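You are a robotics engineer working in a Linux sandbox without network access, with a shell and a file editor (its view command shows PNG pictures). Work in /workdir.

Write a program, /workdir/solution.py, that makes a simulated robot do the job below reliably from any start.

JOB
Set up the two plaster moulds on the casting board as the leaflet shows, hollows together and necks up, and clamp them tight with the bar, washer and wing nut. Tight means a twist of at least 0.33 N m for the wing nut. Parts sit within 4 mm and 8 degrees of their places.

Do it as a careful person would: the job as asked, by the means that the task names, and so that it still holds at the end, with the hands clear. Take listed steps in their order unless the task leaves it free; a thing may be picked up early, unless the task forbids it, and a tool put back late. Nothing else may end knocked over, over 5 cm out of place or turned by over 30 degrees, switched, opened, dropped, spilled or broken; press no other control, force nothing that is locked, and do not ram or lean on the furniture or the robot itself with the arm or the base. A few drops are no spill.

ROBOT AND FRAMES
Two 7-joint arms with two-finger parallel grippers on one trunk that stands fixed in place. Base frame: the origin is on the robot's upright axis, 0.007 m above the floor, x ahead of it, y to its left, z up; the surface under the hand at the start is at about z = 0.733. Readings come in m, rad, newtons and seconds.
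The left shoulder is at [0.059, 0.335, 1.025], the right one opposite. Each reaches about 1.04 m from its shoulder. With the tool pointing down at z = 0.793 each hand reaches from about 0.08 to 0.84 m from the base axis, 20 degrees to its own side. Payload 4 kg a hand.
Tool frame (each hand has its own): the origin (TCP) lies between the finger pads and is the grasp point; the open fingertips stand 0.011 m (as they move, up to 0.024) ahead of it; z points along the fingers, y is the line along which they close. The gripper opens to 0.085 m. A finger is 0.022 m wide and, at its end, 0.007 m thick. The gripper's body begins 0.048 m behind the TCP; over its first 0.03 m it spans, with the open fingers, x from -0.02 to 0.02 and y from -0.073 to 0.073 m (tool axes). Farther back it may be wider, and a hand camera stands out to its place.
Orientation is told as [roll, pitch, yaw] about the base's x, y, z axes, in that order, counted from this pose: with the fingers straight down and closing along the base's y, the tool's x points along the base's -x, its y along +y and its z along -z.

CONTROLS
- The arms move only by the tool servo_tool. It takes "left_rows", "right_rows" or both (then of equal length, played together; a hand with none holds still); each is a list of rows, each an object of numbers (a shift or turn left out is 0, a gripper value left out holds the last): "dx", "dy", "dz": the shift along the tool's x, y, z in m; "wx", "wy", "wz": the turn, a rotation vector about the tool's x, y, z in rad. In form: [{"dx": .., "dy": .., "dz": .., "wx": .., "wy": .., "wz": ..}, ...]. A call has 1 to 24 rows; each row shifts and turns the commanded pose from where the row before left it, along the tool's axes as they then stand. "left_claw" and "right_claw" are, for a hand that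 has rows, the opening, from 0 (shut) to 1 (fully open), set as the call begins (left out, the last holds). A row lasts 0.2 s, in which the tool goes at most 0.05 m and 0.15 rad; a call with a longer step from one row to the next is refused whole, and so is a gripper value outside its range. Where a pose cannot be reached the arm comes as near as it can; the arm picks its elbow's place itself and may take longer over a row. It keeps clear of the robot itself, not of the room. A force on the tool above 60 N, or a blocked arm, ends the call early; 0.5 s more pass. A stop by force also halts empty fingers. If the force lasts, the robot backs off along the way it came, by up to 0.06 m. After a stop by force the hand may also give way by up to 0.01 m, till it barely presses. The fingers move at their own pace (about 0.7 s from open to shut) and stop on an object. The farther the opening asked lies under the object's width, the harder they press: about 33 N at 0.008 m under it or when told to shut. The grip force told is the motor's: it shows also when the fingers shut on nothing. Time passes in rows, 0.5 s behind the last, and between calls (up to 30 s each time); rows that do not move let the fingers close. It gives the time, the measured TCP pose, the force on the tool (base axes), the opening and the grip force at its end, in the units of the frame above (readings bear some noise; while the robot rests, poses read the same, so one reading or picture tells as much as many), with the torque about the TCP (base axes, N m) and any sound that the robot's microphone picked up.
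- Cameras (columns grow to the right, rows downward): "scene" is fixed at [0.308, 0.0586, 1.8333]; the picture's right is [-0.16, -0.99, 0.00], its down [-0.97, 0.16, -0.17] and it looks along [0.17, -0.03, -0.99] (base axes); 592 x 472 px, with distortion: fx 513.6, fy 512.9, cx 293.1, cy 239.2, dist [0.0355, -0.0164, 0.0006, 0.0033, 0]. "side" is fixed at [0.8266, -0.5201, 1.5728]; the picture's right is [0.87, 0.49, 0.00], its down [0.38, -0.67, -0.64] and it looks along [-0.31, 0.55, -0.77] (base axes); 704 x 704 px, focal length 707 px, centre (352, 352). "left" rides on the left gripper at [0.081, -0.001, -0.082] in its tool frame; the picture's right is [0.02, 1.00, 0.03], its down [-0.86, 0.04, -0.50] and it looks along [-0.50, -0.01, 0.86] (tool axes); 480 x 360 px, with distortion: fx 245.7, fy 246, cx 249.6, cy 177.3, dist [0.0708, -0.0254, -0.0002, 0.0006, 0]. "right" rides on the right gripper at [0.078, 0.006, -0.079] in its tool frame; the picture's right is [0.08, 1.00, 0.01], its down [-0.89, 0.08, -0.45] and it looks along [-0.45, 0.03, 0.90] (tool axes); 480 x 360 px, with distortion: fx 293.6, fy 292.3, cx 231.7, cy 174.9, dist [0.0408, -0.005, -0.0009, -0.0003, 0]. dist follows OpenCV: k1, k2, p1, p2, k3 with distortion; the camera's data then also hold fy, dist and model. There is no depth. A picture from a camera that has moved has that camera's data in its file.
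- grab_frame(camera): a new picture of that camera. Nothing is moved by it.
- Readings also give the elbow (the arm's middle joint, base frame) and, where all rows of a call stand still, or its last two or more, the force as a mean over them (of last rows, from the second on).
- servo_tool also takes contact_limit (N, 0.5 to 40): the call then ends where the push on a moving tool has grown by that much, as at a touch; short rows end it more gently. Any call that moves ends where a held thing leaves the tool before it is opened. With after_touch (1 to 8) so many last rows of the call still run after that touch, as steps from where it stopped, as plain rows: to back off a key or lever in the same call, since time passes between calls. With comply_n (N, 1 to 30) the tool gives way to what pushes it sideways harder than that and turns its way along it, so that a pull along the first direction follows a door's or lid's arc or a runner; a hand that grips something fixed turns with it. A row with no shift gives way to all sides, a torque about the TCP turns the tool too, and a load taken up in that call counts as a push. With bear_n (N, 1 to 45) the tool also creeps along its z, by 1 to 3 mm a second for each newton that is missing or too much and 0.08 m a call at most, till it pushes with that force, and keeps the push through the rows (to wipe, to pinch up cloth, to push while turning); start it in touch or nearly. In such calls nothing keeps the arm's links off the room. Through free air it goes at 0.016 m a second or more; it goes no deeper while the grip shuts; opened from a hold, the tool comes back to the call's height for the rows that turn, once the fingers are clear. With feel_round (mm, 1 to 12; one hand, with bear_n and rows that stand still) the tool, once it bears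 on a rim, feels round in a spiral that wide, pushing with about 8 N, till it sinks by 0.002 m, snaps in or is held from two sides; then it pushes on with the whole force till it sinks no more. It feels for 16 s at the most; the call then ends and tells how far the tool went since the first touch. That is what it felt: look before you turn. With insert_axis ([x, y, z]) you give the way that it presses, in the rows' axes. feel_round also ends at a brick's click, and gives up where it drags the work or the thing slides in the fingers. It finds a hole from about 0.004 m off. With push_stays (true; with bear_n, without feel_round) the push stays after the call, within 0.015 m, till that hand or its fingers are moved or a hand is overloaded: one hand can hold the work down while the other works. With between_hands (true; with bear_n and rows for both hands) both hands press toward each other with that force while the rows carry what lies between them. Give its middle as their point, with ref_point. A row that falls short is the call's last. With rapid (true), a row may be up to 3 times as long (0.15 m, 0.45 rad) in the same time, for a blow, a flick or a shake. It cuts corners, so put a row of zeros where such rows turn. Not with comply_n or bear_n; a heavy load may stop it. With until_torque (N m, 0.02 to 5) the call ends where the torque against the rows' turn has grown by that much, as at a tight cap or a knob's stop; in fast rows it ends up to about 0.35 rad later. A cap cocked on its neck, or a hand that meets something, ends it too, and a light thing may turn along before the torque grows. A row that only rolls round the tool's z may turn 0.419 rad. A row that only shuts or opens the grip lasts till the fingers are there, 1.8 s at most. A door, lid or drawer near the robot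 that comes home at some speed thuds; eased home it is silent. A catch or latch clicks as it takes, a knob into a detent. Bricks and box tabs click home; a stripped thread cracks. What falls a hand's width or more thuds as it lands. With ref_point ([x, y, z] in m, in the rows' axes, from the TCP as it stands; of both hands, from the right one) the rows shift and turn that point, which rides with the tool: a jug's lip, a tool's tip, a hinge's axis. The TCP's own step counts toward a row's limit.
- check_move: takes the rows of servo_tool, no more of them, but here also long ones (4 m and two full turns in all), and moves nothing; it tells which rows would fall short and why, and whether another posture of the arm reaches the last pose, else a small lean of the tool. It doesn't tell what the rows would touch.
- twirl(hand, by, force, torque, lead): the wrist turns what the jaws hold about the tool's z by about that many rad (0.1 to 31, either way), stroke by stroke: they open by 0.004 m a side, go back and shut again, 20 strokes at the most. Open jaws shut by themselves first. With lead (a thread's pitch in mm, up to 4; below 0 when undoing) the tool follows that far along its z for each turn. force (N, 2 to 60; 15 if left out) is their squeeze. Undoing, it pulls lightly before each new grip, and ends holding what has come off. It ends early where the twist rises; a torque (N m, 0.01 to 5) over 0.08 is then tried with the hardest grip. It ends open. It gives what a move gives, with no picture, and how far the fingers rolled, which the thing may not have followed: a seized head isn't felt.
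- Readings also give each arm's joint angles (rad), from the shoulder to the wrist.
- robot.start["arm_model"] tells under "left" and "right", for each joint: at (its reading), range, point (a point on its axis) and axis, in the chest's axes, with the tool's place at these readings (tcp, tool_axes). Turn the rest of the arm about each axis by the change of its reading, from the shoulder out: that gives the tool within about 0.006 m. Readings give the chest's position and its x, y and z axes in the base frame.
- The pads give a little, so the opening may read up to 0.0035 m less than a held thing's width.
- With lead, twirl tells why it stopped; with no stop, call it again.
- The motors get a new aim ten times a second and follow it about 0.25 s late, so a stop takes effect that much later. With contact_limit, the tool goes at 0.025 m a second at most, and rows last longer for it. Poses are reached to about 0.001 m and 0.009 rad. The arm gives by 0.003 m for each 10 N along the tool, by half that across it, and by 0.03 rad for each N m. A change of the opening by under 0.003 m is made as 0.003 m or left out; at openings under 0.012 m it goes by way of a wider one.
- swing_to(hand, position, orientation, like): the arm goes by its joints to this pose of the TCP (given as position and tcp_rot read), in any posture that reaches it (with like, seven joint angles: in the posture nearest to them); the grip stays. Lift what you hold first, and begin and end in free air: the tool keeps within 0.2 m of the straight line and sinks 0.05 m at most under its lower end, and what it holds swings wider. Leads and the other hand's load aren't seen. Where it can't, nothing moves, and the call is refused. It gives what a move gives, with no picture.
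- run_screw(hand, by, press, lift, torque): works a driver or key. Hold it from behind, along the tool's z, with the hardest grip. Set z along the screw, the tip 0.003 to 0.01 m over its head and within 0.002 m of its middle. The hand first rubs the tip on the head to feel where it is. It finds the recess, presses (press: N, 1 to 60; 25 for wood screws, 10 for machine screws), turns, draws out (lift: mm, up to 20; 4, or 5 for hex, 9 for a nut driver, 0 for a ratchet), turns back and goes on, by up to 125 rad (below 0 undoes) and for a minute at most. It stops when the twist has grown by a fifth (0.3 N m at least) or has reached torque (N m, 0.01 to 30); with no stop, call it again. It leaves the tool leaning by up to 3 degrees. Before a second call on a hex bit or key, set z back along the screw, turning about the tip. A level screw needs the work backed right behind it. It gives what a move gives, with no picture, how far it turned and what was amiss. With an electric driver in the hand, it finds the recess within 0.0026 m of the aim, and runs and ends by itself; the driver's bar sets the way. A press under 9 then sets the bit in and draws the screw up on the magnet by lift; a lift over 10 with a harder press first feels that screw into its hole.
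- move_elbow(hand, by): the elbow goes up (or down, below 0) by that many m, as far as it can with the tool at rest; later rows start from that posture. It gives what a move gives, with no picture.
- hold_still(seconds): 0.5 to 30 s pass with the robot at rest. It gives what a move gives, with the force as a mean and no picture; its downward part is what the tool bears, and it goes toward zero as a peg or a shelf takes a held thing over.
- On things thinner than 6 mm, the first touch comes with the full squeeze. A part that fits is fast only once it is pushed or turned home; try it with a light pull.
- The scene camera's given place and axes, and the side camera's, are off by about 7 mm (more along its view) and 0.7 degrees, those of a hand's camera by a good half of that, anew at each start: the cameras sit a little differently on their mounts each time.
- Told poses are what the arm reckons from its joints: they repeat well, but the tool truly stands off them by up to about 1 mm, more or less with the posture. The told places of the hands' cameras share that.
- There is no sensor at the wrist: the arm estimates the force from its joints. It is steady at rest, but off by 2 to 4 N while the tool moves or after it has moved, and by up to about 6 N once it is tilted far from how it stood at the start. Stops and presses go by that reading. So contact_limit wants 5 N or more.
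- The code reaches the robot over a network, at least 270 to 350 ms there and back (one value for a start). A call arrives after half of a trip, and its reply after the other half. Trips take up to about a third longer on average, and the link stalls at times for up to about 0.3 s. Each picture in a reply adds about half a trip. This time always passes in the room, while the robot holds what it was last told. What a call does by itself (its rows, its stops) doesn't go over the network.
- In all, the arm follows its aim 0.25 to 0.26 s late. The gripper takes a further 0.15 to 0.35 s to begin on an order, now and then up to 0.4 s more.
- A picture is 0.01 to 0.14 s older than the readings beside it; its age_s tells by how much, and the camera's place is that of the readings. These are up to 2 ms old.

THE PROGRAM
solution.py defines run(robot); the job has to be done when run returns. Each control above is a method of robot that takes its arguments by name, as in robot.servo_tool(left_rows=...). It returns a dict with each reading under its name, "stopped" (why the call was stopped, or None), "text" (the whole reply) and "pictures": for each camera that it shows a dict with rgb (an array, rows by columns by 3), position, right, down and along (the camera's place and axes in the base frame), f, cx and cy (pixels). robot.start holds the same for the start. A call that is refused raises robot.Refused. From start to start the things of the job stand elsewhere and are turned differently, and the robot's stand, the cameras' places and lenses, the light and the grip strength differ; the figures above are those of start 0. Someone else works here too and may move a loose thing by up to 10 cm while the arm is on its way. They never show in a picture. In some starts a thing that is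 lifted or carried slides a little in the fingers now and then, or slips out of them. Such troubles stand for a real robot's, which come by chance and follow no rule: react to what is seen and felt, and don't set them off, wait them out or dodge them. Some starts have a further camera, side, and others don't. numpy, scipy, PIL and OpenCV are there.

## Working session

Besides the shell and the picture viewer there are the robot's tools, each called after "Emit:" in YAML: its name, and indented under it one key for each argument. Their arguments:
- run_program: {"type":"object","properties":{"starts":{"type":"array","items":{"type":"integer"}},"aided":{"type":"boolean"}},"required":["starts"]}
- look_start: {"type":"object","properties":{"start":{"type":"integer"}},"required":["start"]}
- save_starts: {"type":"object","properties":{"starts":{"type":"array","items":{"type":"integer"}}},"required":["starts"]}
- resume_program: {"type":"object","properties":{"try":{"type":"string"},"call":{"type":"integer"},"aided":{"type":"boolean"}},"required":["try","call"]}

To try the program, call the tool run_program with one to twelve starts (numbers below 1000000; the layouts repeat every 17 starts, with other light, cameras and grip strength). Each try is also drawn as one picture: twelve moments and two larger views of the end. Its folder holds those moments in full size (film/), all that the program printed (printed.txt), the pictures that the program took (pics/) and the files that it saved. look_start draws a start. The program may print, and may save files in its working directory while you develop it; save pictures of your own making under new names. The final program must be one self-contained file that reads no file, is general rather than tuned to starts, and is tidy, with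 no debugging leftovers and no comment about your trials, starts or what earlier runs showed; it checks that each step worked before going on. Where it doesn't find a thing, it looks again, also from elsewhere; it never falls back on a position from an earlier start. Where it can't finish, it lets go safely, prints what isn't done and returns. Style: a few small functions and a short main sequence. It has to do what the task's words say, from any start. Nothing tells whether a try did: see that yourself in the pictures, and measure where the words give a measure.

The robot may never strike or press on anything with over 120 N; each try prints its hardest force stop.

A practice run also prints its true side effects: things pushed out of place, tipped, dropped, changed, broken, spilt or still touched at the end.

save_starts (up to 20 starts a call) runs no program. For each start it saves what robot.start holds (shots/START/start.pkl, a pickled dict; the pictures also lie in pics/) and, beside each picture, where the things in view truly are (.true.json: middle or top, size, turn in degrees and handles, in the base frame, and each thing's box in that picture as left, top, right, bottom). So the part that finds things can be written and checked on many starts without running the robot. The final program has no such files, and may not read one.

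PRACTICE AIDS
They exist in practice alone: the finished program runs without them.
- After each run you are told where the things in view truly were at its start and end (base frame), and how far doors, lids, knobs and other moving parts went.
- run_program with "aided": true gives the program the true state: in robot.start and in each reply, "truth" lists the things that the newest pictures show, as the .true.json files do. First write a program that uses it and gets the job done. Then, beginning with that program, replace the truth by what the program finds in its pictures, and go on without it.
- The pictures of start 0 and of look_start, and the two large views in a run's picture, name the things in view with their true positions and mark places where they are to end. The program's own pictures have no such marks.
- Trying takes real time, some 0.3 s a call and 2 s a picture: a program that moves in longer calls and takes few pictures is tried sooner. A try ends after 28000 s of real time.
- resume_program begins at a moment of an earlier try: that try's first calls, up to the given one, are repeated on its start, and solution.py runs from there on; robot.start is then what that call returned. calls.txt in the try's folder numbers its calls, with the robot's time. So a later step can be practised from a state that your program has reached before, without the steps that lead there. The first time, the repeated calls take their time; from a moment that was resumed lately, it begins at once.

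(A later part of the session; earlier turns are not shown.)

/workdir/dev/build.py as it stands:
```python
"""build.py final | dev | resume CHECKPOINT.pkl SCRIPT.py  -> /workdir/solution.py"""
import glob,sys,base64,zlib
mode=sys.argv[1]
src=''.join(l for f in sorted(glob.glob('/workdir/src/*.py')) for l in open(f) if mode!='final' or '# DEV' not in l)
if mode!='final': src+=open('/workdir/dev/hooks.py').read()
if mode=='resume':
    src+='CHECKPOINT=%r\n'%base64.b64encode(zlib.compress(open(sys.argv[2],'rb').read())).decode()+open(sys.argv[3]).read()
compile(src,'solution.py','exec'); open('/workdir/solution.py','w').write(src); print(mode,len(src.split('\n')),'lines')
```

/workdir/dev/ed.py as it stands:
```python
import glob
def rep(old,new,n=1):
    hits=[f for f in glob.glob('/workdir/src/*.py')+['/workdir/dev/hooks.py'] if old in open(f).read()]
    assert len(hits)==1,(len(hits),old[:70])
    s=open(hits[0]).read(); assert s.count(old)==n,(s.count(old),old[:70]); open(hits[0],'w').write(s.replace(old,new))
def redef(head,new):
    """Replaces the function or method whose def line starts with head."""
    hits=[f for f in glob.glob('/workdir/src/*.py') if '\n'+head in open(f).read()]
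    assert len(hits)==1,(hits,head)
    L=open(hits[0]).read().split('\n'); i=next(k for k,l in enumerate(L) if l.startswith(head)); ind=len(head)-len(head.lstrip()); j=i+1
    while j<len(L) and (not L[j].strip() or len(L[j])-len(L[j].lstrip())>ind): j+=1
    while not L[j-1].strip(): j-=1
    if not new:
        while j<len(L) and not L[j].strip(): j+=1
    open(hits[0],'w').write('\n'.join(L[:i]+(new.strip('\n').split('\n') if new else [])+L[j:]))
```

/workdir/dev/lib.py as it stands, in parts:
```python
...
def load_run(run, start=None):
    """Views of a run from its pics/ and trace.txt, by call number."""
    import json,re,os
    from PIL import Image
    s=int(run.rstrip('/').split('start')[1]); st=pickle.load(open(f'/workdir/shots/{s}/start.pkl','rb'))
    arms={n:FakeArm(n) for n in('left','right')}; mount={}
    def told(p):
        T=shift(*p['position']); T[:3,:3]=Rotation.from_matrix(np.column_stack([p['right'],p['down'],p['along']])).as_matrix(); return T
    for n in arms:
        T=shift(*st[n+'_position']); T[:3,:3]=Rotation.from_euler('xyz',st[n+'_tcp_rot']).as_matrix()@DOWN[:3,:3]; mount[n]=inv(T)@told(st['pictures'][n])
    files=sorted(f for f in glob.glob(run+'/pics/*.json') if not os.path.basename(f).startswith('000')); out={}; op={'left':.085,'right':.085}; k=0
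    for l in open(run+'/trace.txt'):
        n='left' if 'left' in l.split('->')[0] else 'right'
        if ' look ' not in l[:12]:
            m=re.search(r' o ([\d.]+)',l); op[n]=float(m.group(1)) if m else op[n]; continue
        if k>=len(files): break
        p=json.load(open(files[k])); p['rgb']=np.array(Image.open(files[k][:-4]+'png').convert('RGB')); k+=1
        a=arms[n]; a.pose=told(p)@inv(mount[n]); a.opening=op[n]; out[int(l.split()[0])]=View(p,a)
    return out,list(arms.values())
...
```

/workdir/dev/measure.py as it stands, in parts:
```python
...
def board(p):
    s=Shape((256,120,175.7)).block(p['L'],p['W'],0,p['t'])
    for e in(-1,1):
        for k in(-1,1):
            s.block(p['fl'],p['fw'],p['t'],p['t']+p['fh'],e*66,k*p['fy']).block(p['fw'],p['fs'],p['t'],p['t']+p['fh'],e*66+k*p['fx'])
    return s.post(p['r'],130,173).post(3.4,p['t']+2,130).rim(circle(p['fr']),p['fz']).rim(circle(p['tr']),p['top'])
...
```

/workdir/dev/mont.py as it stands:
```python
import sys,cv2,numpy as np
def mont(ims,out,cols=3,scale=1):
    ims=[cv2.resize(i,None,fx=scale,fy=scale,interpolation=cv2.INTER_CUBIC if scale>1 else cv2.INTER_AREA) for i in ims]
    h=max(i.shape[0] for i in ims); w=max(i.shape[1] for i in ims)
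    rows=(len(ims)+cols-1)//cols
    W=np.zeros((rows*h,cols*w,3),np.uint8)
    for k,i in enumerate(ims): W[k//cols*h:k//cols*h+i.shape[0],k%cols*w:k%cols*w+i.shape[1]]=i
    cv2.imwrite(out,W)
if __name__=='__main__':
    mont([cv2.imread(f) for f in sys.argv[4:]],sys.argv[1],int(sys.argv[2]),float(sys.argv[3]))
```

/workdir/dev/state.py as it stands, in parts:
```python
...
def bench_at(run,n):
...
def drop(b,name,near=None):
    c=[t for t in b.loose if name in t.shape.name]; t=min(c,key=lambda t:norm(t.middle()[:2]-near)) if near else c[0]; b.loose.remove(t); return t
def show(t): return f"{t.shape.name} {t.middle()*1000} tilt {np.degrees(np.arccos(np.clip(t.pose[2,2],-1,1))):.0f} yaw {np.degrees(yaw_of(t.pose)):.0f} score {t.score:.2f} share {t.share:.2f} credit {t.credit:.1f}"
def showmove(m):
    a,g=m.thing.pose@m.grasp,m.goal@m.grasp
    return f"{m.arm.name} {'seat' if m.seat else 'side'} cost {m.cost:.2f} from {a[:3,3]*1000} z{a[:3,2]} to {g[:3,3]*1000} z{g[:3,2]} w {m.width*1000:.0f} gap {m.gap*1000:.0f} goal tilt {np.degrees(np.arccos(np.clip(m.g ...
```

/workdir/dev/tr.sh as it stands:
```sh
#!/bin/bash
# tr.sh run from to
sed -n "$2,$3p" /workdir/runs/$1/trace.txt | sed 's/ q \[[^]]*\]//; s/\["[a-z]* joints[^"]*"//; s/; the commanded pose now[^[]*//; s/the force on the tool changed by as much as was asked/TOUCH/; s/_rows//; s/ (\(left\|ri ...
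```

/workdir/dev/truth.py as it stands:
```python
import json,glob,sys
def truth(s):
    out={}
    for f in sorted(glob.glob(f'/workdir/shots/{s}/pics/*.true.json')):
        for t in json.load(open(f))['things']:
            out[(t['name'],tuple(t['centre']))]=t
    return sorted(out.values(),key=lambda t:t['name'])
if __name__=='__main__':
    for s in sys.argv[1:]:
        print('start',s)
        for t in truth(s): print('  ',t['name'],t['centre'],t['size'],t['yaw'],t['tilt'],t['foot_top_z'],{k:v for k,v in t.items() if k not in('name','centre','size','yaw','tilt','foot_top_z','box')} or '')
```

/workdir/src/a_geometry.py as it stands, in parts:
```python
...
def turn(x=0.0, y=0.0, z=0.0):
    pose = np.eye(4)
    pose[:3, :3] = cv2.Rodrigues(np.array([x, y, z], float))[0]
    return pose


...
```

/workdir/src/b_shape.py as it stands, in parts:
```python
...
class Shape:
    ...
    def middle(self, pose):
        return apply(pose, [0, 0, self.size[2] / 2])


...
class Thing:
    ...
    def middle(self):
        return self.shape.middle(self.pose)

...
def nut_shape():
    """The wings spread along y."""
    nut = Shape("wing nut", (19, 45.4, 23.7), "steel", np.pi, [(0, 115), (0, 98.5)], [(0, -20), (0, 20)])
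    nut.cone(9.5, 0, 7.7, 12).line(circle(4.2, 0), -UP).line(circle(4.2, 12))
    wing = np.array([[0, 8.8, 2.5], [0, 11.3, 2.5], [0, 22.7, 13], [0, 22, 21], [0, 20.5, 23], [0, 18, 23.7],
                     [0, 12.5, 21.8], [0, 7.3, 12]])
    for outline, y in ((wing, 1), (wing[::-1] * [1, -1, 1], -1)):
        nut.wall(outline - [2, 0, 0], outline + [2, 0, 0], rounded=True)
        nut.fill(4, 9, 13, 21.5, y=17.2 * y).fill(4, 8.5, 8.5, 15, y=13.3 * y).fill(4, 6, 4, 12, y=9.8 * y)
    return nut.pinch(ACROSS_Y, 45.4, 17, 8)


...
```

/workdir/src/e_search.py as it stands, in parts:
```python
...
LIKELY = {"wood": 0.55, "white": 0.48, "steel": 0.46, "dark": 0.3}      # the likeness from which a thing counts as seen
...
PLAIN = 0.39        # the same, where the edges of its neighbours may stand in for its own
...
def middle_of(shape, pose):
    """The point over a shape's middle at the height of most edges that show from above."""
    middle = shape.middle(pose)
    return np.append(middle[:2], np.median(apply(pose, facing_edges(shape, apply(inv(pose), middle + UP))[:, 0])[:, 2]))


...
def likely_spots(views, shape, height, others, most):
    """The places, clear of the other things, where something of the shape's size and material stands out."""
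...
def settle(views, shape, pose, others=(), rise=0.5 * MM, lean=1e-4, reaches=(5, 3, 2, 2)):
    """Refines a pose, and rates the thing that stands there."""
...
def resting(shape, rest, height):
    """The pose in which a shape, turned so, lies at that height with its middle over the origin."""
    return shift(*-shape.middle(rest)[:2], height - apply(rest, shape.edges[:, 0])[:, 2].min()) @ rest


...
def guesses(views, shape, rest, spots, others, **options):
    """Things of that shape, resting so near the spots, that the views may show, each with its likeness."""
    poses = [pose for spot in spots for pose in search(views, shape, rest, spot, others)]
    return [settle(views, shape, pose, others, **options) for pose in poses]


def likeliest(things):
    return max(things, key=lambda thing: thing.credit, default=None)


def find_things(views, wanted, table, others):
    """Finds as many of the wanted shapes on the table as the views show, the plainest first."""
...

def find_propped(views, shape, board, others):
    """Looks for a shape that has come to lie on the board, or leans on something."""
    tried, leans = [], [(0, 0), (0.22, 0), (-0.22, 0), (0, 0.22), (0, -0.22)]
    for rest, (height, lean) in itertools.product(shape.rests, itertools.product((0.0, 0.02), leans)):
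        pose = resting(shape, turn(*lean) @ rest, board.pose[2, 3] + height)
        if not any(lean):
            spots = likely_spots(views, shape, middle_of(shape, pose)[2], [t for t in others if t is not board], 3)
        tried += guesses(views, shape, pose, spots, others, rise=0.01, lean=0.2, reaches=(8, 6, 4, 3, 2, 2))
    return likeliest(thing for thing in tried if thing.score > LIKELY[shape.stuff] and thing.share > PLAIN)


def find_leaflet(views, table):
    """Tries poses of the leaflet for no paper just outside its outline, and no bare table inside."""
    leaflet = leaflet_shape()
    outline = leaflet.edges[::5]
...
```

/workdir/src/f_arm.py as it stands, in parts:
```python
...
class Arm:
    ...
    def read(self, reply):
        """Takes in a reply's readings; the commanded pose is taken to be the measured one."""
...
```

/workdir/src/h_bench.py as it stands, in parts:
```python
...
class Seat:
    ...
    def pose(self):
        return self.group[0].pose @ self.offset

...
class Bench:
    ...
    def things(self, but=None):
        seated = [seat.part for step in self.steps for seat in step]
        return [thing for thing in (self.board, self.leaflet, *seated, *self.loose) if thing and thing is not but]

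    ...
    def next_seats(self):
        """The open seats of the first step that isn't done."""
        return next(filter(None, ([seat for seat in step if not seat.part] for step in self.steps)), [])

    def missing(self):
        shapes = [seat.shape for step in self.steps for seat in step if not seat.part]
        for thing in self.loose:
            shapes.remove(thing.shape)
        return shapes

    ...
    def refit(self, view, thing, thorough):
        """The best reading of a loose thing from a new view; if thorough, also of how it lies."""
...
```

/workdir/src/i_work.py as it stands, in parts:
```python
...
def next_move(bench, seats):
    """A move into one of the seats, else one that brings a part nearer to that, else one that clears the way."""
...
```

```bash
cd /workdir && grep -n "" runs/023_start29/log.txt | sed -n '14,22p;38,62p' | cut -c1-150; bash dev/tr.sh 023_start29 148 160 150; ls runs/023_start29/o1[45]*; python3 dev/mont.py /tmp/m.png 3 0.55 runs/023_start29/o1[45]*review.jpg
```

```text
14:[73]        err [ 0.2 -0.3 -0.3] yaw 0.0 tilt 0.2/0
15:[73]    track 0.69 err [-0.4 -0.4 -0.1] yaw -0.6 tilt 0.0/0
16:[76]    held washer share 0.73 [-0.3 -0.2  0.3  0.6 -0.1  0. ]
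17:[76]        err [-0.3 -1.1 -1.1] yaw 0.0 tilt 0.3/0
18:[76]    track 0.74 err [-0.5 -0.5 -0.1] yaw -0.5 tilt 0.0/0
19:[78]    over seat 2.4 stopped in row 15 (left hand): the force on the tool changed by as much as was asked; the commanded pose now lies on the row'
20:[81]    seated washer 0.88 [ 0.2 -0.2 -0.1 -0.1 -0.2  0. ] goal err [-0.5 -0.5 -0.1] yaw 0.0 tilt 0.0/0
21:[81] MOVE wing nut left SIDE cost 1.46 from [ 539.2 -137.1  770.1] to [529.5 337.6 776.6] tilts [ 55. -40.] w 46 gap 9 cpu 11
22:[84]    review wing nut 0.76 (0.76 0.70) moved 1.1 err [ 0.4 -1.2 -0.3] yaw -0.3 tilt 115.0/115
38:[153]    review wing nut 0.62 (0.62 0.31) moved 1.7 err [-3.   0.6  6.6] yaw -5.7 tilt 159.2/180
39:[158] MOVE wing nut right SIDE cost 0.69 from [485.5 394.4 777.8] to [ 569.4 -198.9  772.3] tilts [ 36. -10.] w 46 gap 9 cpu 59
40:[163]    review wing nut 0.55 (0.55 0.55) moved 4.3 err [-3.3 -1.   6.6] yaw -1.2 tilt 159.2/180
41:[165]    review wing nut 0.58 (0.58 0.52) moved 0.4 err [-3.3 -0.7  6.6] yaw -1.0 tilt 159.2/180
42:[167]    review wing nut 0.59 (0.59 0.37) moved 0.9 err [-3.  -1.1  6.5] yaw -0.2 tilt 159.2/180
43:[172] MOVE wing nut right SIDE cost 0.66 from [489.  392.3 778.6] to [ 569.5 -200.   771.9] tilts [ 31.1 -15. ] w 46 gap 9 cpu 62
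44:[176]    review wing nut 0.55 (0.55 0.54) moved 6.4 err [-3.  -1.4  6.5] yaw 0.8 tilt 159.2/180
45:[178]    review wing nut 0.64 (0.64 0.54) moved 1.9 err [-3.  -1.   6.5] yaw -2.7 tilt 159.2/180
46:[180]    review wing nut 0.63 (0.59 0.35) moved 5.3 err [-2.1 -2.3  6.2] yaw 6.6 tilt 159.2/180
47:[180] MOVE wing nut left SIDE cost 0.66 from [492.4 394.6 778.4] to [543.6 345.7 771.9] tilts [ 31.1 -15. ] w 46 gap 9 cpu 64
48:[185]    review wing nut 0.57 (0.45 0.51) moved 4.7 err [-2.5 -0.8  6.3] yaw -1.3 tilt 159.2/180
49:[187]    review wing nut 0.61 (0.61 0.51) moved 0.9 err [-3.2 -1.2  6.3] yaw -1.6 tilt 159.2/180
50:[189]    review wing nut 0.55 (0.60 0.40) moved 7.1 err [-2.5 -0.5  6. ] yaw -16.8 tilt 159.2/180
51:[189] MOVE wing nut left SIDE cost 0.70 from [487.6 400.2 778. ] to [544.6 346.3 772.8] tilts [ 21.3 -25. ] w 46 gap 9 cpu 66
52:[193]    review wing nut 0.55 (0.50 0.51) moved 6.5 err [-2.7 -0.9  6.1] yaw -1.8 tilt 159.2/180
53:[195]    review wing nut 0.63 (0.63 0.54) moved 1.0 err [-2.6 -0.7  6.2] yaw -3.7 tilt 159.2/180
54:[197]    review wing nut 0.55 (0.54 0.32) moved 12.6 err [-1.8 -2.4  6.1] yaw 23.0 tilt 159.2/180
55:[197] MOVE wing nut left SIDE cost 0.66 from [495.6 392.4 778.2] to [543.6 345.7 771.9] tilts [ 31.1 -15. ] w 46 gap 9 cpu 69
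56:[201]    review wing nut 0.55 (0.46 0.50) moved 12.3 err [-3.1 -1.   6.1] yaw -2.9 tilt 159.2/180
57:[201] MOVE wing nut left SIDE cost 0.66 from [490.  397.4 778.3] to [543.6 345.7 771.9] tilts [ 31.1 -15. ] w 46 gap 9 cpu 70
58:[203]    review wing nut 0.53 (0.52 0.53) moved 5.9 err [-2.7 -0.1  6.1] yaw -15.3 tilt 159.2/180
59:[205]    review wing nut 0.54 (0.54 0.52) moved 0.9 err [-2.9 -0.3  6.2] yaw -16.7 tilt 159.2/180
60:[207]    review wing nut 0.56 (0.56 0.45) moved 1.3 err [-2.9 -0.6  5.9] yaw -18.9 tilt 159.2/180
61:[212] MOVE wing nut left SIDE cost 0.70 from [487.  400.6 777.8] to [544.6 346.3 772.8] tilts [ 21.3 -25. ] w 46 gap 9 cpu 72
62:[216]    review wing nut 0.52 (0.52 0.50) moved 76.2 -
148 swing {hand: left} -> t1135 [485.9 397.6 985.4] F [2.4, -1.8, 0.0] T [0.33, 0.23, 0.16] o 0.0852 g 0.0  []
149 look {camera: left}
150 servo {left: (4, [-43.9, 24.4, 106.9, 29.9, -10.8, -70.4]), left_claw: 0.75} -> t1137 [486.2 392.7 867.2] F [2.6, -1.5, 0.6] T [0.1, 0.32, 0.27] o
151 look {camera: left}
152 servo {left: (5, [-32.2, 14.9, 81.4, -7.9, 4.4, 20.2]), contact_limit: 7} -> t1143 [487.1 393.6 779.4] F [1.4, -2.0, 0.0] T [0.16, 0.39, 0.36] o 0
153 look {camera: left}
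154 servo {left: (1, [-0.8, -1.1, 0.4, -18.2, 6.3, 49.3]), contact_limit: 7} -> t1145 [485.2 394.3 778.4] F [1.7, -0.7, -0.6] T [0.09, 0.24, 0.22] o 0
155 servo {left: (13, [-5.4, 2.6, 13.7, 0.0, 0.0, 0.0]), contact_limit: 6} -> t1147 [485.6 394.1 774.4] F [2.9, -1.1, 0.9] T [0.01, 0.45, 0.3] o 0.064
156 servo {left: (1, [1.5, -0.7, -3.7, 0.0, 0.0, 0.0])} -> t1148 [485.7 394.6 778.1] F [1.3, -1.4, -1.7] T [0.28, 0.28, 0.13] o 0.0641 g 0.0  ]
157 servo {left: (1, [0.0, 0.0, 0.0, 0.0, 0.0, 0.0]), left_claw: 0.40} -> t1149 [486.  394.2 778.5] F [2.6, -1.6, 0.4] T [0.09, 0.39, 0.22] o 0.0341 g
158 servo {left: (1, [0.0, 0.0, 0.0, 0.0, 0.0, 0.0]), left_claw: 0.75} -> t1151 [485.9 394.2 778.4] F [2.5, -1.7, -0.9] T [0.05, 0.39, 0.22] o 0.0641 
159 servo {left: (3, [10.9, -5.2, -27.5, 0.0, 0.0, -0.0])} -> t1153 [485.8 394.1 808.9] F [0.8, -2.7, -1.9] T [0.34, 0.09, 0.12] o 0.0641 g 0.0  ]
160 servo {left: (6, [64.4, -30.6, -162.1, 1.0, 0.0, -0.0])} -> t1155 [485.4 394.2 985.7] F [0.4, -2.0, -2.0] T [0.36, 0.07, 0.02] o 0.0641 g 0.0  ]
runs/023_start29/o149_review.jpg
runs/023_start29/o151_review.jpg
runs/023_start29/o153_review.jpg
```

View /tmp/m.png

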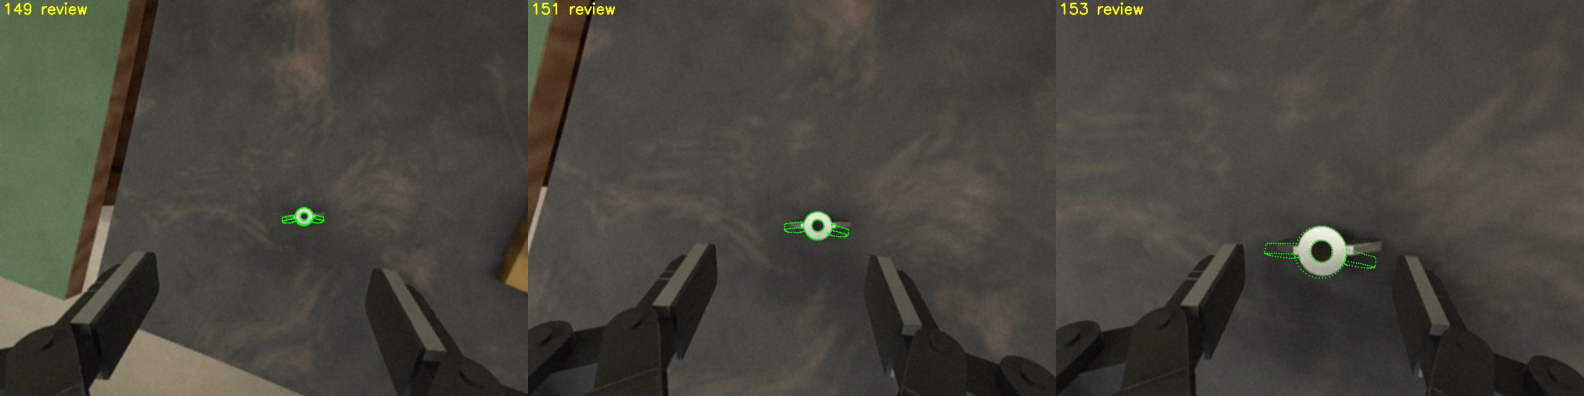

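```bash
cd /workdir && export OMP_NUM_THREADS=1 OPENBLAS_NUM_THREADS=1 && ls runs/023_start29/pics | head -5; cat > /tmp/t.py <<'E'
exec(open('/workdir/dev/state.py').read())
run,n,name='runs/023_start29',113,'nut'
b,V=bench_at(run,n); t=drop(b,name); vs=[v for k,v in V.items() if n<k<=147]; print(len(vs))
g=find_propped(vs,t.shape,b.board,b.things()); print(show(g))
for i in range(5):
    g=settle(vs,t.shape,g.pose,b.things(),rise=0.01,lean=0.2,reaches=(8,6,4,3,2,2)); print(show(g))
t.shape.rests.append(turn(y=np.pi))
for k in (9,15): 
    f=find_things(vs[:k],b.missing(),b.table,b.things()); print([show(t) for t in f])
r=resting(t.shape,turn(y=np.pi),b.table)
f=guesses(vs,t.shape,r,[g.middle()],b.things()); print([show(t) for t in f])
for k in (149,151,153,163,165,167): print(k,show(b.refit(V[k],f[0],True)))
b.loose+=f[:1]; print(showmove(next_move(b,b.next_seats())))
E
python3 /tmp/t.py
```

```text
342_left.json
342_left.png
346_left.json
346_left.png
348_left.json
15
wing nut [234.19 329.75 782.07] tilt 91 yaw -149 score 0.50 share 0.51 credit 28.1
wing nut [234.83 330.23 783.64] tilt 89 yaw -145 score 0.50 share 0.54 credit 32.0
wing nut [235.9  330.97 784.89] tilt 89 yaw -145 score 0.51 share 0.52 credit 30.3
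wing nut [237.45 332.04 786.07] tilt 89 yaw -145 score 0.41 share 0.52 credit 24.3
wing nut [223.77 322.6  773.59] tilt 89 yaw -145 score 0.49 share 0.49 credit 24.7
wing nut [224.71 323.19 773.59] tilt 89 yaw -145 score 0.50 share 0.51 credit 29.5
[]
[]
['wing nut [237.23 336.77 759.38] tilt 180 yaw -72 score 0.37 share 0.37 credit 10.2']
149 wing nut [237.23 336.77 759.38] tilt 180 yaw -72 score 0.00 share 0.00 credit 0.0
151 wing nut [237.23 336.77 759.38] tilt 180 yaw -72 score 0.00 share 0.00 credit 0.0
153 wing nut [237.23 336.77 759.38] tilt 180 yaw -72 score 0.00 share 0.00 credit 0.0
163 wing nut [237.23 336.77 759.38] tilt 180 yaw -72 score 0.00 share 0.00 credit 0.0
165 wing nut [237.23 336.77 759.38] tilt 180 yaw -72 score 0.00 share 0.00 credit 0.0
167 wing nut [237.23 336.77 759.38] tilt 180 yaw -72 score 0.00 share 0.00 credit 0.0
right side cost 1.08 from [241.53 323.63 769.91] z[-0.25  0.78 -0.57] to [ 566.79 -201.85  771.47] z[ 0.15  0.09 -0.98] w 46 gap 9 goal tilt 115
```

```bash
cd /workdir && export OMP_NUM_THREADS=1 OPENBLAS_NUM_THREADS=1 && sed -i "s/^    for l in open(run+'\/trace.txt'):/    if not glob.glob(run+'\/pics\/000*'): files=files[-sum(' look ' in l[:12] for l in open(run+'\/trace.txt')):]\n&/" dev/lib.py && python3 /tmp/t.py
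```

```text
15
wing nut [498.79 403.56 766.48] tilt 159 yaw 21 score 0.48 share 0.50 credit 23.5
wing nut [498.44 402.9  763.75] tilt 163 yaw 18 score 0.56 share 0.49 credit 27.0
wing nut [498.57 401.65 760.58] tilt 167 yaw 17 score 0.60 share 0.57 credit 39.5
wing nut [498.74 401.37 760.36] tilt 168 yaw 18 score 0.58 share 0.57 credit 38.2
wing nut [498.92 400.86 759.78] tilt 172 yaw 20 score 0.56 share 0.57 credit 36.7
wing nut [500.48 400.09 759.64] tilt 179 yaw 28 score 0.65 share 0.66 credit 57.8
['wing nut [500.53 400.1  759.51] tilt 180 yaw -152 score 0.64 share 0.66 credit 57.1']
['wing nut [500.53 400.1  759.51] tilt 180 yaw -152 score 0.64 share 0.66 credit 57.1']
['wing nut [500.53 400.08 759.52] tilt 180 yaw -152 score 0.64 share 0.66 credit 56.9']
149 wing nut [500.69 400.03 759.52] tilt 180 yaw -152 score 0.72 share 0.76 credit 76.5
151 wing nut [501.04 399.79 759.55] tilt 180 yaw -153 score 0.74 share 0.66 credit 59.2
153 wing nut [500.91 400.06 759.8 ] tilt 180 yaw -153 score 0.81 share 0.80 credit 108.4
163 wing nut [502.46 400.3  759.54] tilt 180 yaw -149 score 0.73 share 0.83 credit 87.0
165 wing nut [502.36 400.77 759.58] tilt 180 yaw -148 score 0.77 share 0.86 credit 103.6
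167 wing nut [502.53 400.73 759.68] tilt 180 yaw -149 score 0.80 share 0.82 credit 74.8
left side cost 1.05 from [512.03 406.14 771.88] z[-0.23 -0.12 -0.97] to [546.85 350.94 771.49] z[-0.38 -0.66 -0.64] w 46 gap 9 goal tilt 115
```

```bash
cd /workdir && export OMP_NUM_THREADS=1 OPENBLAS_NUM_THREADS=1 && python3 - <<'E'
exec(open('dev/ed.py').read())
rep('[(0, 115), (0, 98.5)], [(0, -20)','[(0, 115), (0, 98.5), (0, 180)], [(0, -20)')
redef('def find_propped(','''
def find_propped(views, shape, board, others):
    """Looks for a shape that has come to lie on the board, or leans on something."""
    tried, free = [], {"rise": 0.01, "lean": 0.2, "reaches": (8, 6, 4, 3, 2, 2)}
    for rest, height in itertools.product(shape.rests, board.pose[2, 3] + np.array([0.0, 0.02])):
        middle = middle_of(shape, resting(shape, rest, height))
        spots = likely_spots(views, shape, middle[2], [thing for thing in others if thing is not board], 3)
        for lean in (0, 0), (0.22, 0), (-0.22, 0), (0, 0.22), (0, -0.22):
            tried += guesses(views, shape, resting(shape, turn(*lean) @ rest, height), spots, others, **free)
    for thing in sorted(tried, key=lambda thing: -thing.credit)[:4]:
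        for _ in range(8):
            tried.append(thing := settle(views, shape, thing.pose, others, **free))
    return likeliest(thing for thing in tried if thing.score > LIKELY[shape.stuff] and thing.share > PLAIN)
''')
E
python3 dev/build.py dev
```

```text
dev 1604 lines
```

Emit:
run_program:
  starts: [63,80,97,114,17,34,51,68]
  aided: true

```text
start 63: the program ran to its end; ended at 1613 s after 665 calls; force stops 0; side effects: none; picture: runs/024_start63/film.png
truly, at the start (base frame, m): casting board middle [0.576, 0.069, 0.837], turned -89.0 degrees; mould foot middle [0.48, -0.153, 0.761], turned 108.0 degrees; mould collar middle [0.528, 0.483, 0.766], turned 120.0 degrees; mould half middle [0.708, 0.199, 0.791], turned 98.0 degrees; mould half middle [0.533, 0.299, 0.791], turned 62.0 degrees; mould foot middle [0.428, -0.298, 0.761], turned -75.0 degrees; mould collar middle [0.407, 0.366, 0.766], turned 43.0 degrees; mould half middle [0.656, -0.302, 0.791], turned -31.0 degrees; mould half middle [0.658, -0.197, 0.791], turned 90.0 degrees; clamp bar middle [0.388, -0.027, 0.755], turned -89.0 degrees; thrust washer middle [0.372, 0.17, 0.752], turned 21.0 degrees; wing nut middle [0.556, -0.134, 0.755], turned -81.0 degrees; leaflet middle [0.895, 0.032, 0.881], turned -82.0 degrees
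truly, at the end (base frame, m): casting board middle [0.576, 0.068, 0.837], turned -90.0 degrees; mould foot middle [0.576, 0.136, 0.781], turned 90.0 degrees; mould collar middle [0.576, 0.001, 0.879], turned 90.0 degrees; mould half middle [0.577, 0.155, 0.828], turned 89.0 degrees; mould half middle [0.576, 0.117, 0.828], turned -91.0 degrees; mould foot middle [0.577, 0.002, 0.781], turned -90.0 degrees; mould collar middle [0.577, 0.135, 0.88], turned 89.0 degrees; mould half middle [0.576, -0.018, 0.828], turned -90.0 degrees; mould half middle [0.576, 0.021, 0.828], turned 90.0 degrees; clamp bar middle [0.577, 0.069, 0.895], turned -90.0 degrees; thrust washer middle [0.577, 0.069, 0.907], turned 86.0 degrees; wing nut middle [0.576, 0.068, 0.924], turned -40.0 degrees
Done: both moulds are set up and clamped tight.

start 80: the program ran to its end; ended at 1551 s after 635 calls; force stops 0; side effects: none; picture: runs/024_start80/film.png
truly, at the start (base frame, m): casting board middle [0.576, 0.069, 0.837], turned -89.0 degrees; mould foot middle [0.48, -0.153, 0.761], turned 108.0 degrees; mould collar middle [0.528, 0.483, 0.766], turned 120.0 degrees; mould half middle [0.708, 0.199, 0.791], turned 98.0 degrees; mould half middle [0.533, 0.299, 0.791], turned 62.0 degrees; mould foot middle [0.428, -0.298, 0.761], turned -75.0 degrees; mould collar middle [0.407, 0.366, 0.766], turned 43.0 degrees; mould half middle [0.656, -0.302, 0.791], turned -31.0 degrees; mould half middle [0.658, -0.197, 0.791], turned 90.0 degrees; clamp bar middle [0.388, -0.027, 0.755], turned -89.0 degrees; thrust washer middle [0.372, 0.17, 0.752], turned 21.0 degrees; wing nut middle [0.556, -0.134, 0.755], turned -81.0 degrees
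truly, at the end (base frame, m): casting board middle [0.577, 0.068, 0.837], turned -90.0 degrees; mould foot middle [0.577, 0.001, 0.781], turned 90.0 degrees; mould collar middle [0.577, 0.0, 0.879], turned 90.0 degrees; mould half middle [0.577, 0.115, 0.828], turned -89.0 degrees; mould half middle [0.576, 0.154, 0.828], turned 91.0 degrees; mould foot middle [0.577, 0.135, 0.781], turned -89.0 degrees; mould collar middle [0.576, 0.134, 0.88], turned 91.0 degrees; mould half middle [0.577, 0.02, 0.828], turned 90.0 degrees; mould half middle [0.578, -0.019, 0.828], turned -90.0 degrees; clamp bar middle [0.576, 0.068, 0.895], turned -89.0 degrees; thrust washer middle [0.577, 0.068, 0.907], turned 90.0 degrees; wing nut middle [0.577, 0.068, 0.924], turned 136.0 degrees
Done: both moulds are set up and clamped tight.

start 97: the program ran to its end; ended at 992 s after 408 calls; force stops 0; side effects: none; picture: runs/024_start97/film.png
truly, at the start (base frame, m): casting board middle [0.576, 0.069, 0.837], turned -89.0 degrees; mould foot middle [0.48, -0.153, 0.761], turned 108.0 degrees; mould collar middle [0.528, 0.483, 0.766], turned 120.0 degrees; mould half middle [0.708, 0.199, 0.791], turned 98.0 degrees; mould half middle [0.533, 0.299, 0.791], turned 62.0 degrees; mould foot middle [0.428, -0.298, 0.761], turned -75.0 degrees; mould collar middle [0.407, 0.366, 0.766], turned 43.0 degrees; mould half middle [0.656, -0.302, 0.791], turned -31.0 degrees; mould half middle [0.658, -0.197, 0.791], turned 90.0 degrees; clamp bar middle [0.388, -0.027, 0.755], turned -89.0 degrees; thrust washer middle [0.372, 0.17, 0.752], turned 21.0 degrees; wing nut middle [0.555, -0.134, 0.755], turned -81.0 degrees
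truly, at the end (base frame, m): casting board middle [0.577, 0.068, 0.837], turned -90.0 degrees; mould foot middle [0.577, 0.136, 0.781], turned 91.0 degrees; mould collar middle [0.578, 0.001, 0.879], turned 91.0 degrees; mould half middle [0.577, 0.117, 0.828], turned -89.0 degrees; mould half middle [0.577, 0.155, 0.828], turned 91.0 degrees; mould foot middle [0.578, 0.001, 0.781], turned -90.0 degrees; mould collar middle [0.577, 0.135, 0.88], turned 91.0 degrees; mould half middle [0.579, -0.018, 0.828], turned -90.0 degrees; mould half middle [0.578, 0.021, 0.828], turned 91.0 degrees; clamp bar middle [0.578, 0.068, 0.895], turned -90.0 degrees; thrust washer middle [0.577, 0.068, 0.907], turned 111.0 degrees; wing nut middle [0.577, 0.068, 0.924], turned -31.0 degrees
Done: both moulds are set up and clamped tight.

start 114: the program ran to its end; ended at 988 s after 411 calls; force stops 0; side effects: none; picture: runs/024_start114/film.png
truly, at the start (base frame, m): casting board middle [0.576, 0.069, 0.837], turned -89.0 degrees; mould foot middle [0.48, -0.153, 0.761], turned 108.0 degrees; mould collar middle [0.528, 0.483, 0.766], turned 120.0 degrees; mould half middle [0.708, 0.199, 0.791], turned 98.0 degrees; mould half middle [0.533, 0.299, 0.791], turned 62.0 degrees; mould foot middle [0.428, -0.298, 0.761], turned -75.0 degrees; mould collar middle [0.407, 0.366, 0.766], turned 43.0 degrees; mould half middle [0.656, -0.302, 0.791], turned -31.0 degrees; mould half middle [0.658, -0.197, 0.791], turned 90.0 degrees; clamp bar middle [0.388, -0.027, 0.755], turned -89.0 degrees; thrust washer middle [0.372, 0.17, 0.752], turned 21.0 degrees; wing nut middle [0.555, -0.134, 0.755], turned -81.0 degrees; leaflet middle [0.895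, 0.032, 0.881], turned -82.0 degrees
truly, at the end (base frame, m): casting board middle [0.576, 0.069, 0.837], turned -89.0 degrees; mould foot middle [0.575, 0.136, 0.781], turned 90.0 degrees; mould collar middle [0.578, 0.002, 0.879], turned 91.0 degrees; mould half middle [0.578, 0.021, 0.828], turned 91.0 degrees; mould half middle [0.575, 0.154, 0.828], turned 91.0 degrees; mould foot middle [0.578, 0.002, 0.781], turned -89.0 degrees; mould collar middle [0.576, 0.135, 0.88], turned 91.0 degrees; mould half middle [0.578, -0.017, 0.828], turned -89.0 degrees; mould half middle [0.576, 0.116, 0.828], turned -89.0 degrees; clamp bar middle [0.576, 0.068, 0.895], turned -89.0 degrees; thrust washer middle [0.576, 0.068, 0.907], turned 111.0 degrees; wing nut middle [0.576, 0.069, 0.923], turned -63.0 degrees
Done: both moulds are set up and clamped tight.

start 17: the program ran to its end; ended at 1087 s after 463 calls; force stops 0; side effects: none; picture: runs/024_start17/film.png
truly, at the start (base frame, m): casting board middle [0.628, 0.045, 0.816], turned 54.0 degrees; mould foot middle [0.7, 0.25, 0.745], turned 121.0 degrees; mould collar middle [0.481, -0.316, 0.749], turned -130.0 degrees; mould half middle [0.45, 0.307, 0.773], turned -9.0 degrees; mould half middle [0.539, 0.383, 0.773], turned -81.0 degrees; mould foot middle [0.689, 0.389, 0.745], turned -75.0 degrees; mould collar middle [0.68, -0.29, 0.749], turned 92.0 degrees; mould half middle [0.406, -0.235, 0.773], turned 92.0 degrees; mould half middle [0.584, -0.304, 0.773], turned 91.0 degrees; clamp bar middle [0.429, 0.02, 0.739], turned -122.0 degrees; thrust washer middle [0.56, -0.185, 0.737], turned -123.0 degrees; wing nut middle [0.409, 0.249, 0.739], turned -34.0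 degrees; leaflet middle [0.862, -0.09, 0.865], turned -92.0 degrees
truly, at the end (base frame, m): casting board middle [0.629, 0.045, 0.816], turned 54.0 degrees; mould foot middle [0.667, 0.095, 0.764], turned -126.0 degrees; mould collar middle [0.666, 0.095, 0.855], turned -126.0 degrees; mould half middle [0.604, 0.008, 0.807], turned 54.0 degrees; mould half middle [0.656, 0.08, 0.807], turned -126.0 degrees; mould foot middle [0.593, -0.006, 0.764], turned -126.0 degrees; mould collar middle [0.593, -0.007, 0.855], turned 55.0 degrees; mould half middle [0.677, 0.11, 0.807], turned 54.0 degrees; mould half middle [0.583, -0.021, 0.807], turned -126.0 degrees; clamp bar middle [0.629, 0.044, 0.87], turned -125.0 degrees; thrust washer middle [0.63, 0.045, 0.881], turned -2.0 degrees; wing nut middle [0.629, 0.045, 0.896], turned -12.0 degrees
Done: both moulds are set up and clamped tight.

start 34: the program ran to its end; ended at 978 s after 412 calls; force stops 0; side effects: none; picture: runs/024_start34/film.png
truly, at the start (base frame, m): casting board middle [0.628, 0.045, 0.816], turned 54.0 degrees; mould foot middle [0.7, 0.25, 0.745], turned 121.0 degrees; mould collar middle [0.481, -0.316, 0.749], turned -130.0 degrees; mould half middle [0.45, 0.307, 0.773], turned -9.0 degrees; mould half middle [0.539, 0.383, 0.773], turned -81.0 degrees; mould foot middle [0.689, 0.389, 0.745], turned -75.0 degrees; mould collar middle [0.68, -0.29, 0.749], turned 92.0 degrees; mould half middle [0.406, -0.235, 0.773], turned 92.0 degrees; mould half middle [0.584, -0.304, 0.773], turned 91.0 degrees; clamp bar middle [0.429, 0.02, 0.739], turned -122.0 degrees; thrust washer middle [0.56, -0.185, 0.737], turned -123.0 degrees; wing nut middle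 [0.409, 0.249, 0.739], turned -34.0 degrees
truly, at the end (base frame, m): casting board middle [0.629, 0.045, 0.816], turned 54.0 degrees; mould foot middle [0.667, 0.096, 0.764], turned 54.0 degrees; mould collar middle [0.667, 0.096, 0.855], turned 55.0 degrees; mould half middle [0.604, 0.009, 0.807], turned 54.0 degrees; mould half middle [0.677, 0.111, 0.807], turned 54.0 degrees; mould foot middle [0.593, -0.006, 0.764], turned -126.0 degrees; mould collar middle [0.594, -0.006, 0.855], turned 54.0 degrees; mould half middle [0.583, -0.02, 0.807], turned -126.0 degrees; mould half middle [0.656, 0.081, 0.807], turned -125.0 degrees; clamp bar middle [0.629, 0.044, 0.87], turned -125.0 degrees; thrust washer middle [0.629, 0.045, 0.881], turned -69.0 degrees; wing nut middle [0.629, 0.045, 0.896], turned -55.0 degrees
Done: both moulds are set up and clamped tight.

start 51: the program ran to its end; ended at 1053 s after 438 calls; force stops 0; side effects: none; picture: runs/024_start51/film.png
truly, at the start (base frame, m): casting board middle [0.628, 0.045, 0.816], turned 54.0 degrees; mould foot middle [0.7, 0.25, 0.745], turned 121.0 degrees; mould collar middle [0.481, -0.316, 0.749], turned -130.0 degrees; mould half middle [0.45, 0.307, 0.773], turned -9.0 degrees; mould half middle [0.539, 0.383, 0.773], turned -81.0 degrees; mould foot middle [0.689, 0.389, 0.745], turned -75.0 degrees; mould collar middle [0.68, -0.29, 0.749], turned 92.0 degrees; mould half middle [0.406, -0.235, 0.773], turned 92.0 degrees; mould half middle [0.584, -0.304, 0.773], turned 91.0 degrees; clamp bar middle [0.429, 0.02, 0.739], turned -122.0 degrees; thrust washer middle [0.56, -0.185, 0.737], turned -123.0 degrees; wing nut middle [0.409, 0.249, 0.739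], turned -34.0 degrees; leaflet middle [0.862, -0.09, 0.865], turned -92.0 degrees
truly, at the end (base frame, m): casting board middle [0.629, 0.045, 0.816], turned 54.0 degrees; mould foot middle [0.593, -0.005, 0.764], turned 54.0 degrees; mould collar middle [0.593, -0.004, 0.855], turned -126.0 degrees; mould half middle [0.582, -0.019, 0.807], turned -126.0 degrees; mould half middle [0.677, 0.111, 0.807], turned 54.0 degrees; mould foot middle [0.667, 0.096, 0.764], turned -126.0 degrees; mould collar middle [0.667, 0.096, 0.855], turned -126.0 degrees; mould half middle [0.656, 0.081, 0.807], turned -126.0 degrees; mould half middle [0.603, 0.01, 0.807], turned 54.0 degrees; clamp bar middle [0.629, 0.046, 0.87], turned -126.0 degrees; thrust washer middle [0.63, 0.045, 0.881], turned 123.0 degrees; wing nut middle [0.629, 0.045, 0.896], turned -42.0 degrees
Done: both moulds are set up and clamped tight.

start 68: the program ran to its end; ended at 1060 s after 440 calls; force stops 0; side effects: none; picture: runs/024_start68/film.png
truly, at the start (base frame, m): casting board middle [0.628, 0.045, 0.816], turned 54.0 degrees; mould foot middle [0.7, 0.25, 0.745], turned 121.0 degrees; mould collar middle [0.481, -0.316, 0.749], turned -130.0 degrees; mould half middle [0.45, 0.307, 0.773], turned -9.0 degrees; mould half middle [0.539, 0.383, 0.773], turned -81.0 degrees; mould foot middle [0.689, 0.389, 0.745], turned -75.0 degrees; mould collar middle [0.68, -0.29, 0.749], turned 92.0 degrees; mould half middle [0.406, -0.235, 0.773], turned 92.0 degrees; mould half middle [0.584, -0.304, 0.773], turned 91.0 degrees; clamp bar middle [0.429, 0.02, 0.739], turned -122.0 degrees; thrust washer middle [0.56, -0.185, 0.737], turned -123.0 degrees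; wing nut middle [0.409, 0.249, 0.739], turned -34.0 degrees; leaflet middle [0.862, -0.09, 0.865], turned -92.0 degrees
truly, at the end (base frame, m): casting board middle [0.63, 0.045, 0.816], turned 55.0 degrees; mould foot middle [0.667, 0.095, 0.764], turned -126.0 degrees; mould collar middle [0.594, -0.007, 0.855], turned -125.0 degrees; mould half middle [0.678, 0.11, 0.807], turned 54.0 degrees; mould half middle [0.604, 0.008, 0.807], turned 55.0 degrees; mould foot middle [0.594, -0.007, 0.764], turned -125.0 degrees; mould collar middle [0.667, 0.096, 0.855], turned -125.0 degrees; mould half middle [0.657, 0.081, 0.807], turned -126.0 degrees; mould half middle [0.584, -0.022, 0.807], turned -125.0 degrees; clamp bar middle [0.63, 0.044, 0.87], turned -125.0 degrees; thrust washer middle [0.63, 0.045, 0.881], turned 178.0 degrees; wing nut middle [0.63, 0.045, 0.896], turned -49.0 degrees
Done: both moulds are set up and clamped tight.
```

```bash
cd /workdir && python3 dev/digest.py 024 30
```

```text
024_start17 moves 14 [463] END cpu 89 strokes 15 [0.03, 0.1, 0.75] sounds [] short 0
  [87] DROPPED
  [108]   found mould half [590.  390.3 758.3] 0.80/0.73 err [0.  0.3 0.3] yaw 0.0 tilt 90.0/90
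  not picked: [75] MOVE mould half left seat cost 0.00 from [539.4 383.3 804.4] to [602.6   8.7 838.9] tilts [-0. -0.] w 51 gap 9 cpu 35
  [121]    held mould half share 0.77 [  0.6   0.   11.2  -0.3 -30.2   0.5]
  [172] MOVE mould half left SIDE cost 1.76 from [616.  388.5 770.5] to [560.1 276.6 799.2] tilts [-25.  65.] w 36 gap 9 cpu 65
  [191]   found mould half [553.5 266.3 773.2] 0.79/0.82 err [-0.5  0.3  0.2] yaw 0.0 tilt 0.0/0
  [341]    over seat 2.1 None
024_start34 moves 12 [412] END cpu 63 strokes 16 [0.24, 0.51, 0.8] sounds [] short 0
  [132]    held mould half share 0.41 [-0.3 -0.2 -0.2 -1.  -1.9 -0.5]
  [285]    over seat 2.3 stopped in row 7 
024_start51 moves 14 [438] END cpu 75 strokes 15 [0.03, -0.06, 0.78] sounds [] short 0
  [278]    review wing nut 0.43 (0.18 0.10) moved 53.9 err [-51.8 -79.8  -4.7] yaw 81.0 tilt 98.5/0
  not picked: [270] MOVE wing nut left seat cost 0.00 from [548.1 263.2 762.7] to [628.5  44.3 921.3] tilts [0. 0.] w 43 gap 9 cpu 62
  [283]    review wing nut 0.20 (0.20 0.10) moved 5.4 err [-52.  -74.4  -4.7] yaw 80.9 tilt 98.5/0
  not picked: [278] MOVE wing nut right SIDE cost 1.10 from [538.8 266.2 756.2] to [534.  260.  761.4] tilts [ 48.5 -30. ] w 43 gap 9 cpu 6
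024_start63 moves 23 [665] END cpu 125 strokes 15 [0.07, 0.11, 0.97] sounds [('286', "heard: thud', 'stopped in row 5 (left hand): "), ('358', "heard: thud', 'stopped in row 3 (left hand): ")] short 1
  [72]    held mould foot share 0.88 [-0.2 -0.4  5.   0.7 39.3  0.1]
  [181]    held mould collar share 0.69 [-4.5  0.2  2.2  0.5 28.1  1.1]
  [269]    held wing nut share 0.60 [-2.6 -0.   0.5  0.2  0.7 -0.3]
  [286] DROPPED
  not picked: [274] MOVE wing nut left seat cost 0.00 from [540.1 341.3 778.1] to [576.3  69.2 948.5] tilts [0. 0.] w 46 gap 9 cpu 56
  [322] DROPPED
  not picked: [308] MOVE wing nut left SIDE cost 1.05 from [508.2 336.  772.3] to [534.6 333.1 774.7] tilts [ 38.5 -40. ] w 46 gap 9 cpu 65
  [345]    review wing nut 0.81 (0.73 0.70) moved 7.3 err [0.6 0.2 0.4] yaw 0.2 tilt 98.5/115
  [349]    review wing nut 0.78 (0.74 0.38) moved 7.5 err [ 0.1  0.9 -0.1] yaw -2.0 tilt 115.0/115
  [357]    held wing nut share 0.57 [-3.4  0.2  1.9 -0.1 -3.5 -0.9]
  [358] DROPPED
  [386]    review wing nut 0.51 (0.28 0.37) moved 63.8 err [ 8.9  3.7 -1.1] yaw -36.5 tilt 115.0/98
  not picked: [379] MOVE wing nut left SIDE cost 1.06 from [637.2 285.9 772.7] to [534.3 332.6 773.2] tilts [-33.5  45. ] w 46 gap 9 cpu 82
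  [390]    review wing nut 0.73 (0.26 0.26) moved 67.5 err [ 1.   0.1 -0.5] yaw -2.0 tilt 98.5/98
  not picked: [386] MOVE wing nut left SIDE cost 0.15 from [637.4 282.  771.1] to [546.8 346.  771. ] tilts [ 0. -0.] w 46 gap 9 cpu 84
  [396]    review wing nut 0.28 (0.28 0.38) moved 2.1 err [ 0.7  0.3 -0.5] yaw 3.8 tilt 98.5/98
  not picked: [390] MOVE wing nut left SIDE cost 1.06 from [638.4 286.3 772.8] to [534.3 332.6 773.2] tilts [-33.5  45. ] w 46 gap 9 cpu 85
  [436]    review wing nut 0.28 (0.27 0.38) moved 2.8 err [-0.5 -1.3 -0.9] yaw 4.0 tilt 98.5/98
  not picked: [429] MOVE wing nut left SIDE cost 1.09 from [638.5 286.2 773.1] to [533.9 332.  773.9] tilts [-33.5  45. ] w 46 gap 9 cpu 10
  [463]    review wing nut 0.32 (0.32 0.38) moved 2.6 err [ 0.1 -0.6 -0.7] yaw 3.1 tilt 98.5/98
  not picked: [456] MOVE wing nut left SIDE cost 1.06 from [637.7 285.9 772.5] to [534.3 332.6 773.2] tilts [-33.5  45. ] w 46 gap 9 cpu 10
  [488]    review wing nut 0.71 (0.78 0.45) moved 9.2 err [ 0.5 -1.9 -1.2] yaw 14.4 tilt 115.0/98
  not picked: [483] MOVE wing nut left SIDE cost 1.09 from [638.  286.2 773.3] to [533.9 332.  773.9] tilts [-33.5  45. ] w 46 gap 9 cpu 11
  [494]    review wing nut 0.72 (0.66 0.39) moved 8.3 err [ 0.6 -1.3 -0.7] yaw 5.4 tilt 98.5/98
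  not picked: [488] MOVE wing nut left SIDE cost 1.46 from [637.  288.6 772.6] to [542.  364.7 771.8] tilts [-40.  55.] w 46 gap 9 cpu 117
024_start68 moves 12 [440] END cpu 62 strokes 15 [0.05, 0.03, 0.98] sounds [] short 0
  [92]    held mould half share 0.76 [0.2 0.1 5.4 1.2 9.5 0. ]
  [110]    held mould half share 0.85 [-0.3  0.2  3.  -0.8 -8.  -0.2]
  [176]    held mould collar share 0.77 [  1.   -0.5   5.8  -1.  -21.4  -1.1]
024_start80 moves 18 [635] END cpu 104 strokes 15 [0.08, 0.04, 0.78] sounds [('179', "heard: thud', 'stopped (left hand): the held "), ('277', "heard: thud', 'stopped (left hand): the held "), ('455', "heard: thud', 'stopped (right hand): the held")] short 0
  [179] DROPPED
  [200]   found mould collar [568.6 326.9 766.1] 0.82/0.85 err [-0.4 -0.1  0.1] yaw -0.5 tilt 0.0/0
  not picked: [166] MOVE mould collar left seat cost 0.00 from [528.3 482.5 772.3] to [576.8   1.3 886.4] tilts [0. 0.] w 55 gap 9 cpu 52
  [266]    review washer 0.44 (0.44 0.51) moved 0.7 err [-0.6 -0.7  0.8] yaw 0.0 tilt 0.0/0
  [277] DROPPED
  [297]   found washer [419.3 169.7 762.3] 0.80/0.84 err [ 0.3 -0.3  1.3] yaw -0.0 tilt 90.0/90
  not picked: [263] MOVE washer left seat cost 0.00 from [372.1 169.5 773.7] to [575.6  68.6 928.5] tilts [0. 0.] w 28 gap 9 cpu 70
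  [297] MOVE washer left SIDE cost 0.31 from [413.3 165.2 781.5] to [544.  351.9 782. ] tilts [-20.  18.] w 28 gap 9 cpu 75
  [315]   found washer [544.6 345.2 752.9] 0.82/0.70 err [-0.4  0.2  0.9] yaw 0.0 tilt 0.0/0
  [331]    held washer share 0.75 [-0.8  0.1 -5.4 -0.8 -6.9 -0. ]
  [336]    over seat 3.3 stopped in row 15
  [337]    over seat 3.1 None
  [345]    over seat 3.1 stopped in row 15
  [346]    over seat 2.9 None
  [354]    over seat 3.1 None
  [355]    over seat 3.0 None
  [363]   found washer [544.7 345.3 752.9] 0.89/0.85 err [-0.3  0.3  0.9] yaw 0.0 tilt 0.0/0
  [417]    held wing nut share 0.54 [ -3.1   0.3  -2.2   0.  -10.4  -2.2]
  [418] DROPPED
  [453] REFUSED swing_to it found no way there; nothing moved
  [455] DROPPED
  not picked: [440] MOVE wing nut right SIDE cost 1.46 from [453.8 305.7 773.1] to [527.8 336.7 772.4] tilts [-40.  55.] w 46 gap 9 cpu 88
  [489] REFUSED swing_to it found no way there; nothing moved
024_start97 moves 12 [408] END cpu 62 strokes 15 [0.02, 0.02, 0.69] sounds [] short 0
  [292]    over seat 2.3 stopped in row 7 
024_start114 moves 12 [411] END cpu 62 strokes 15 [0.02, 0.03, 0.84] sounds [] short 0
  [292]    over seat 2.2 None
```

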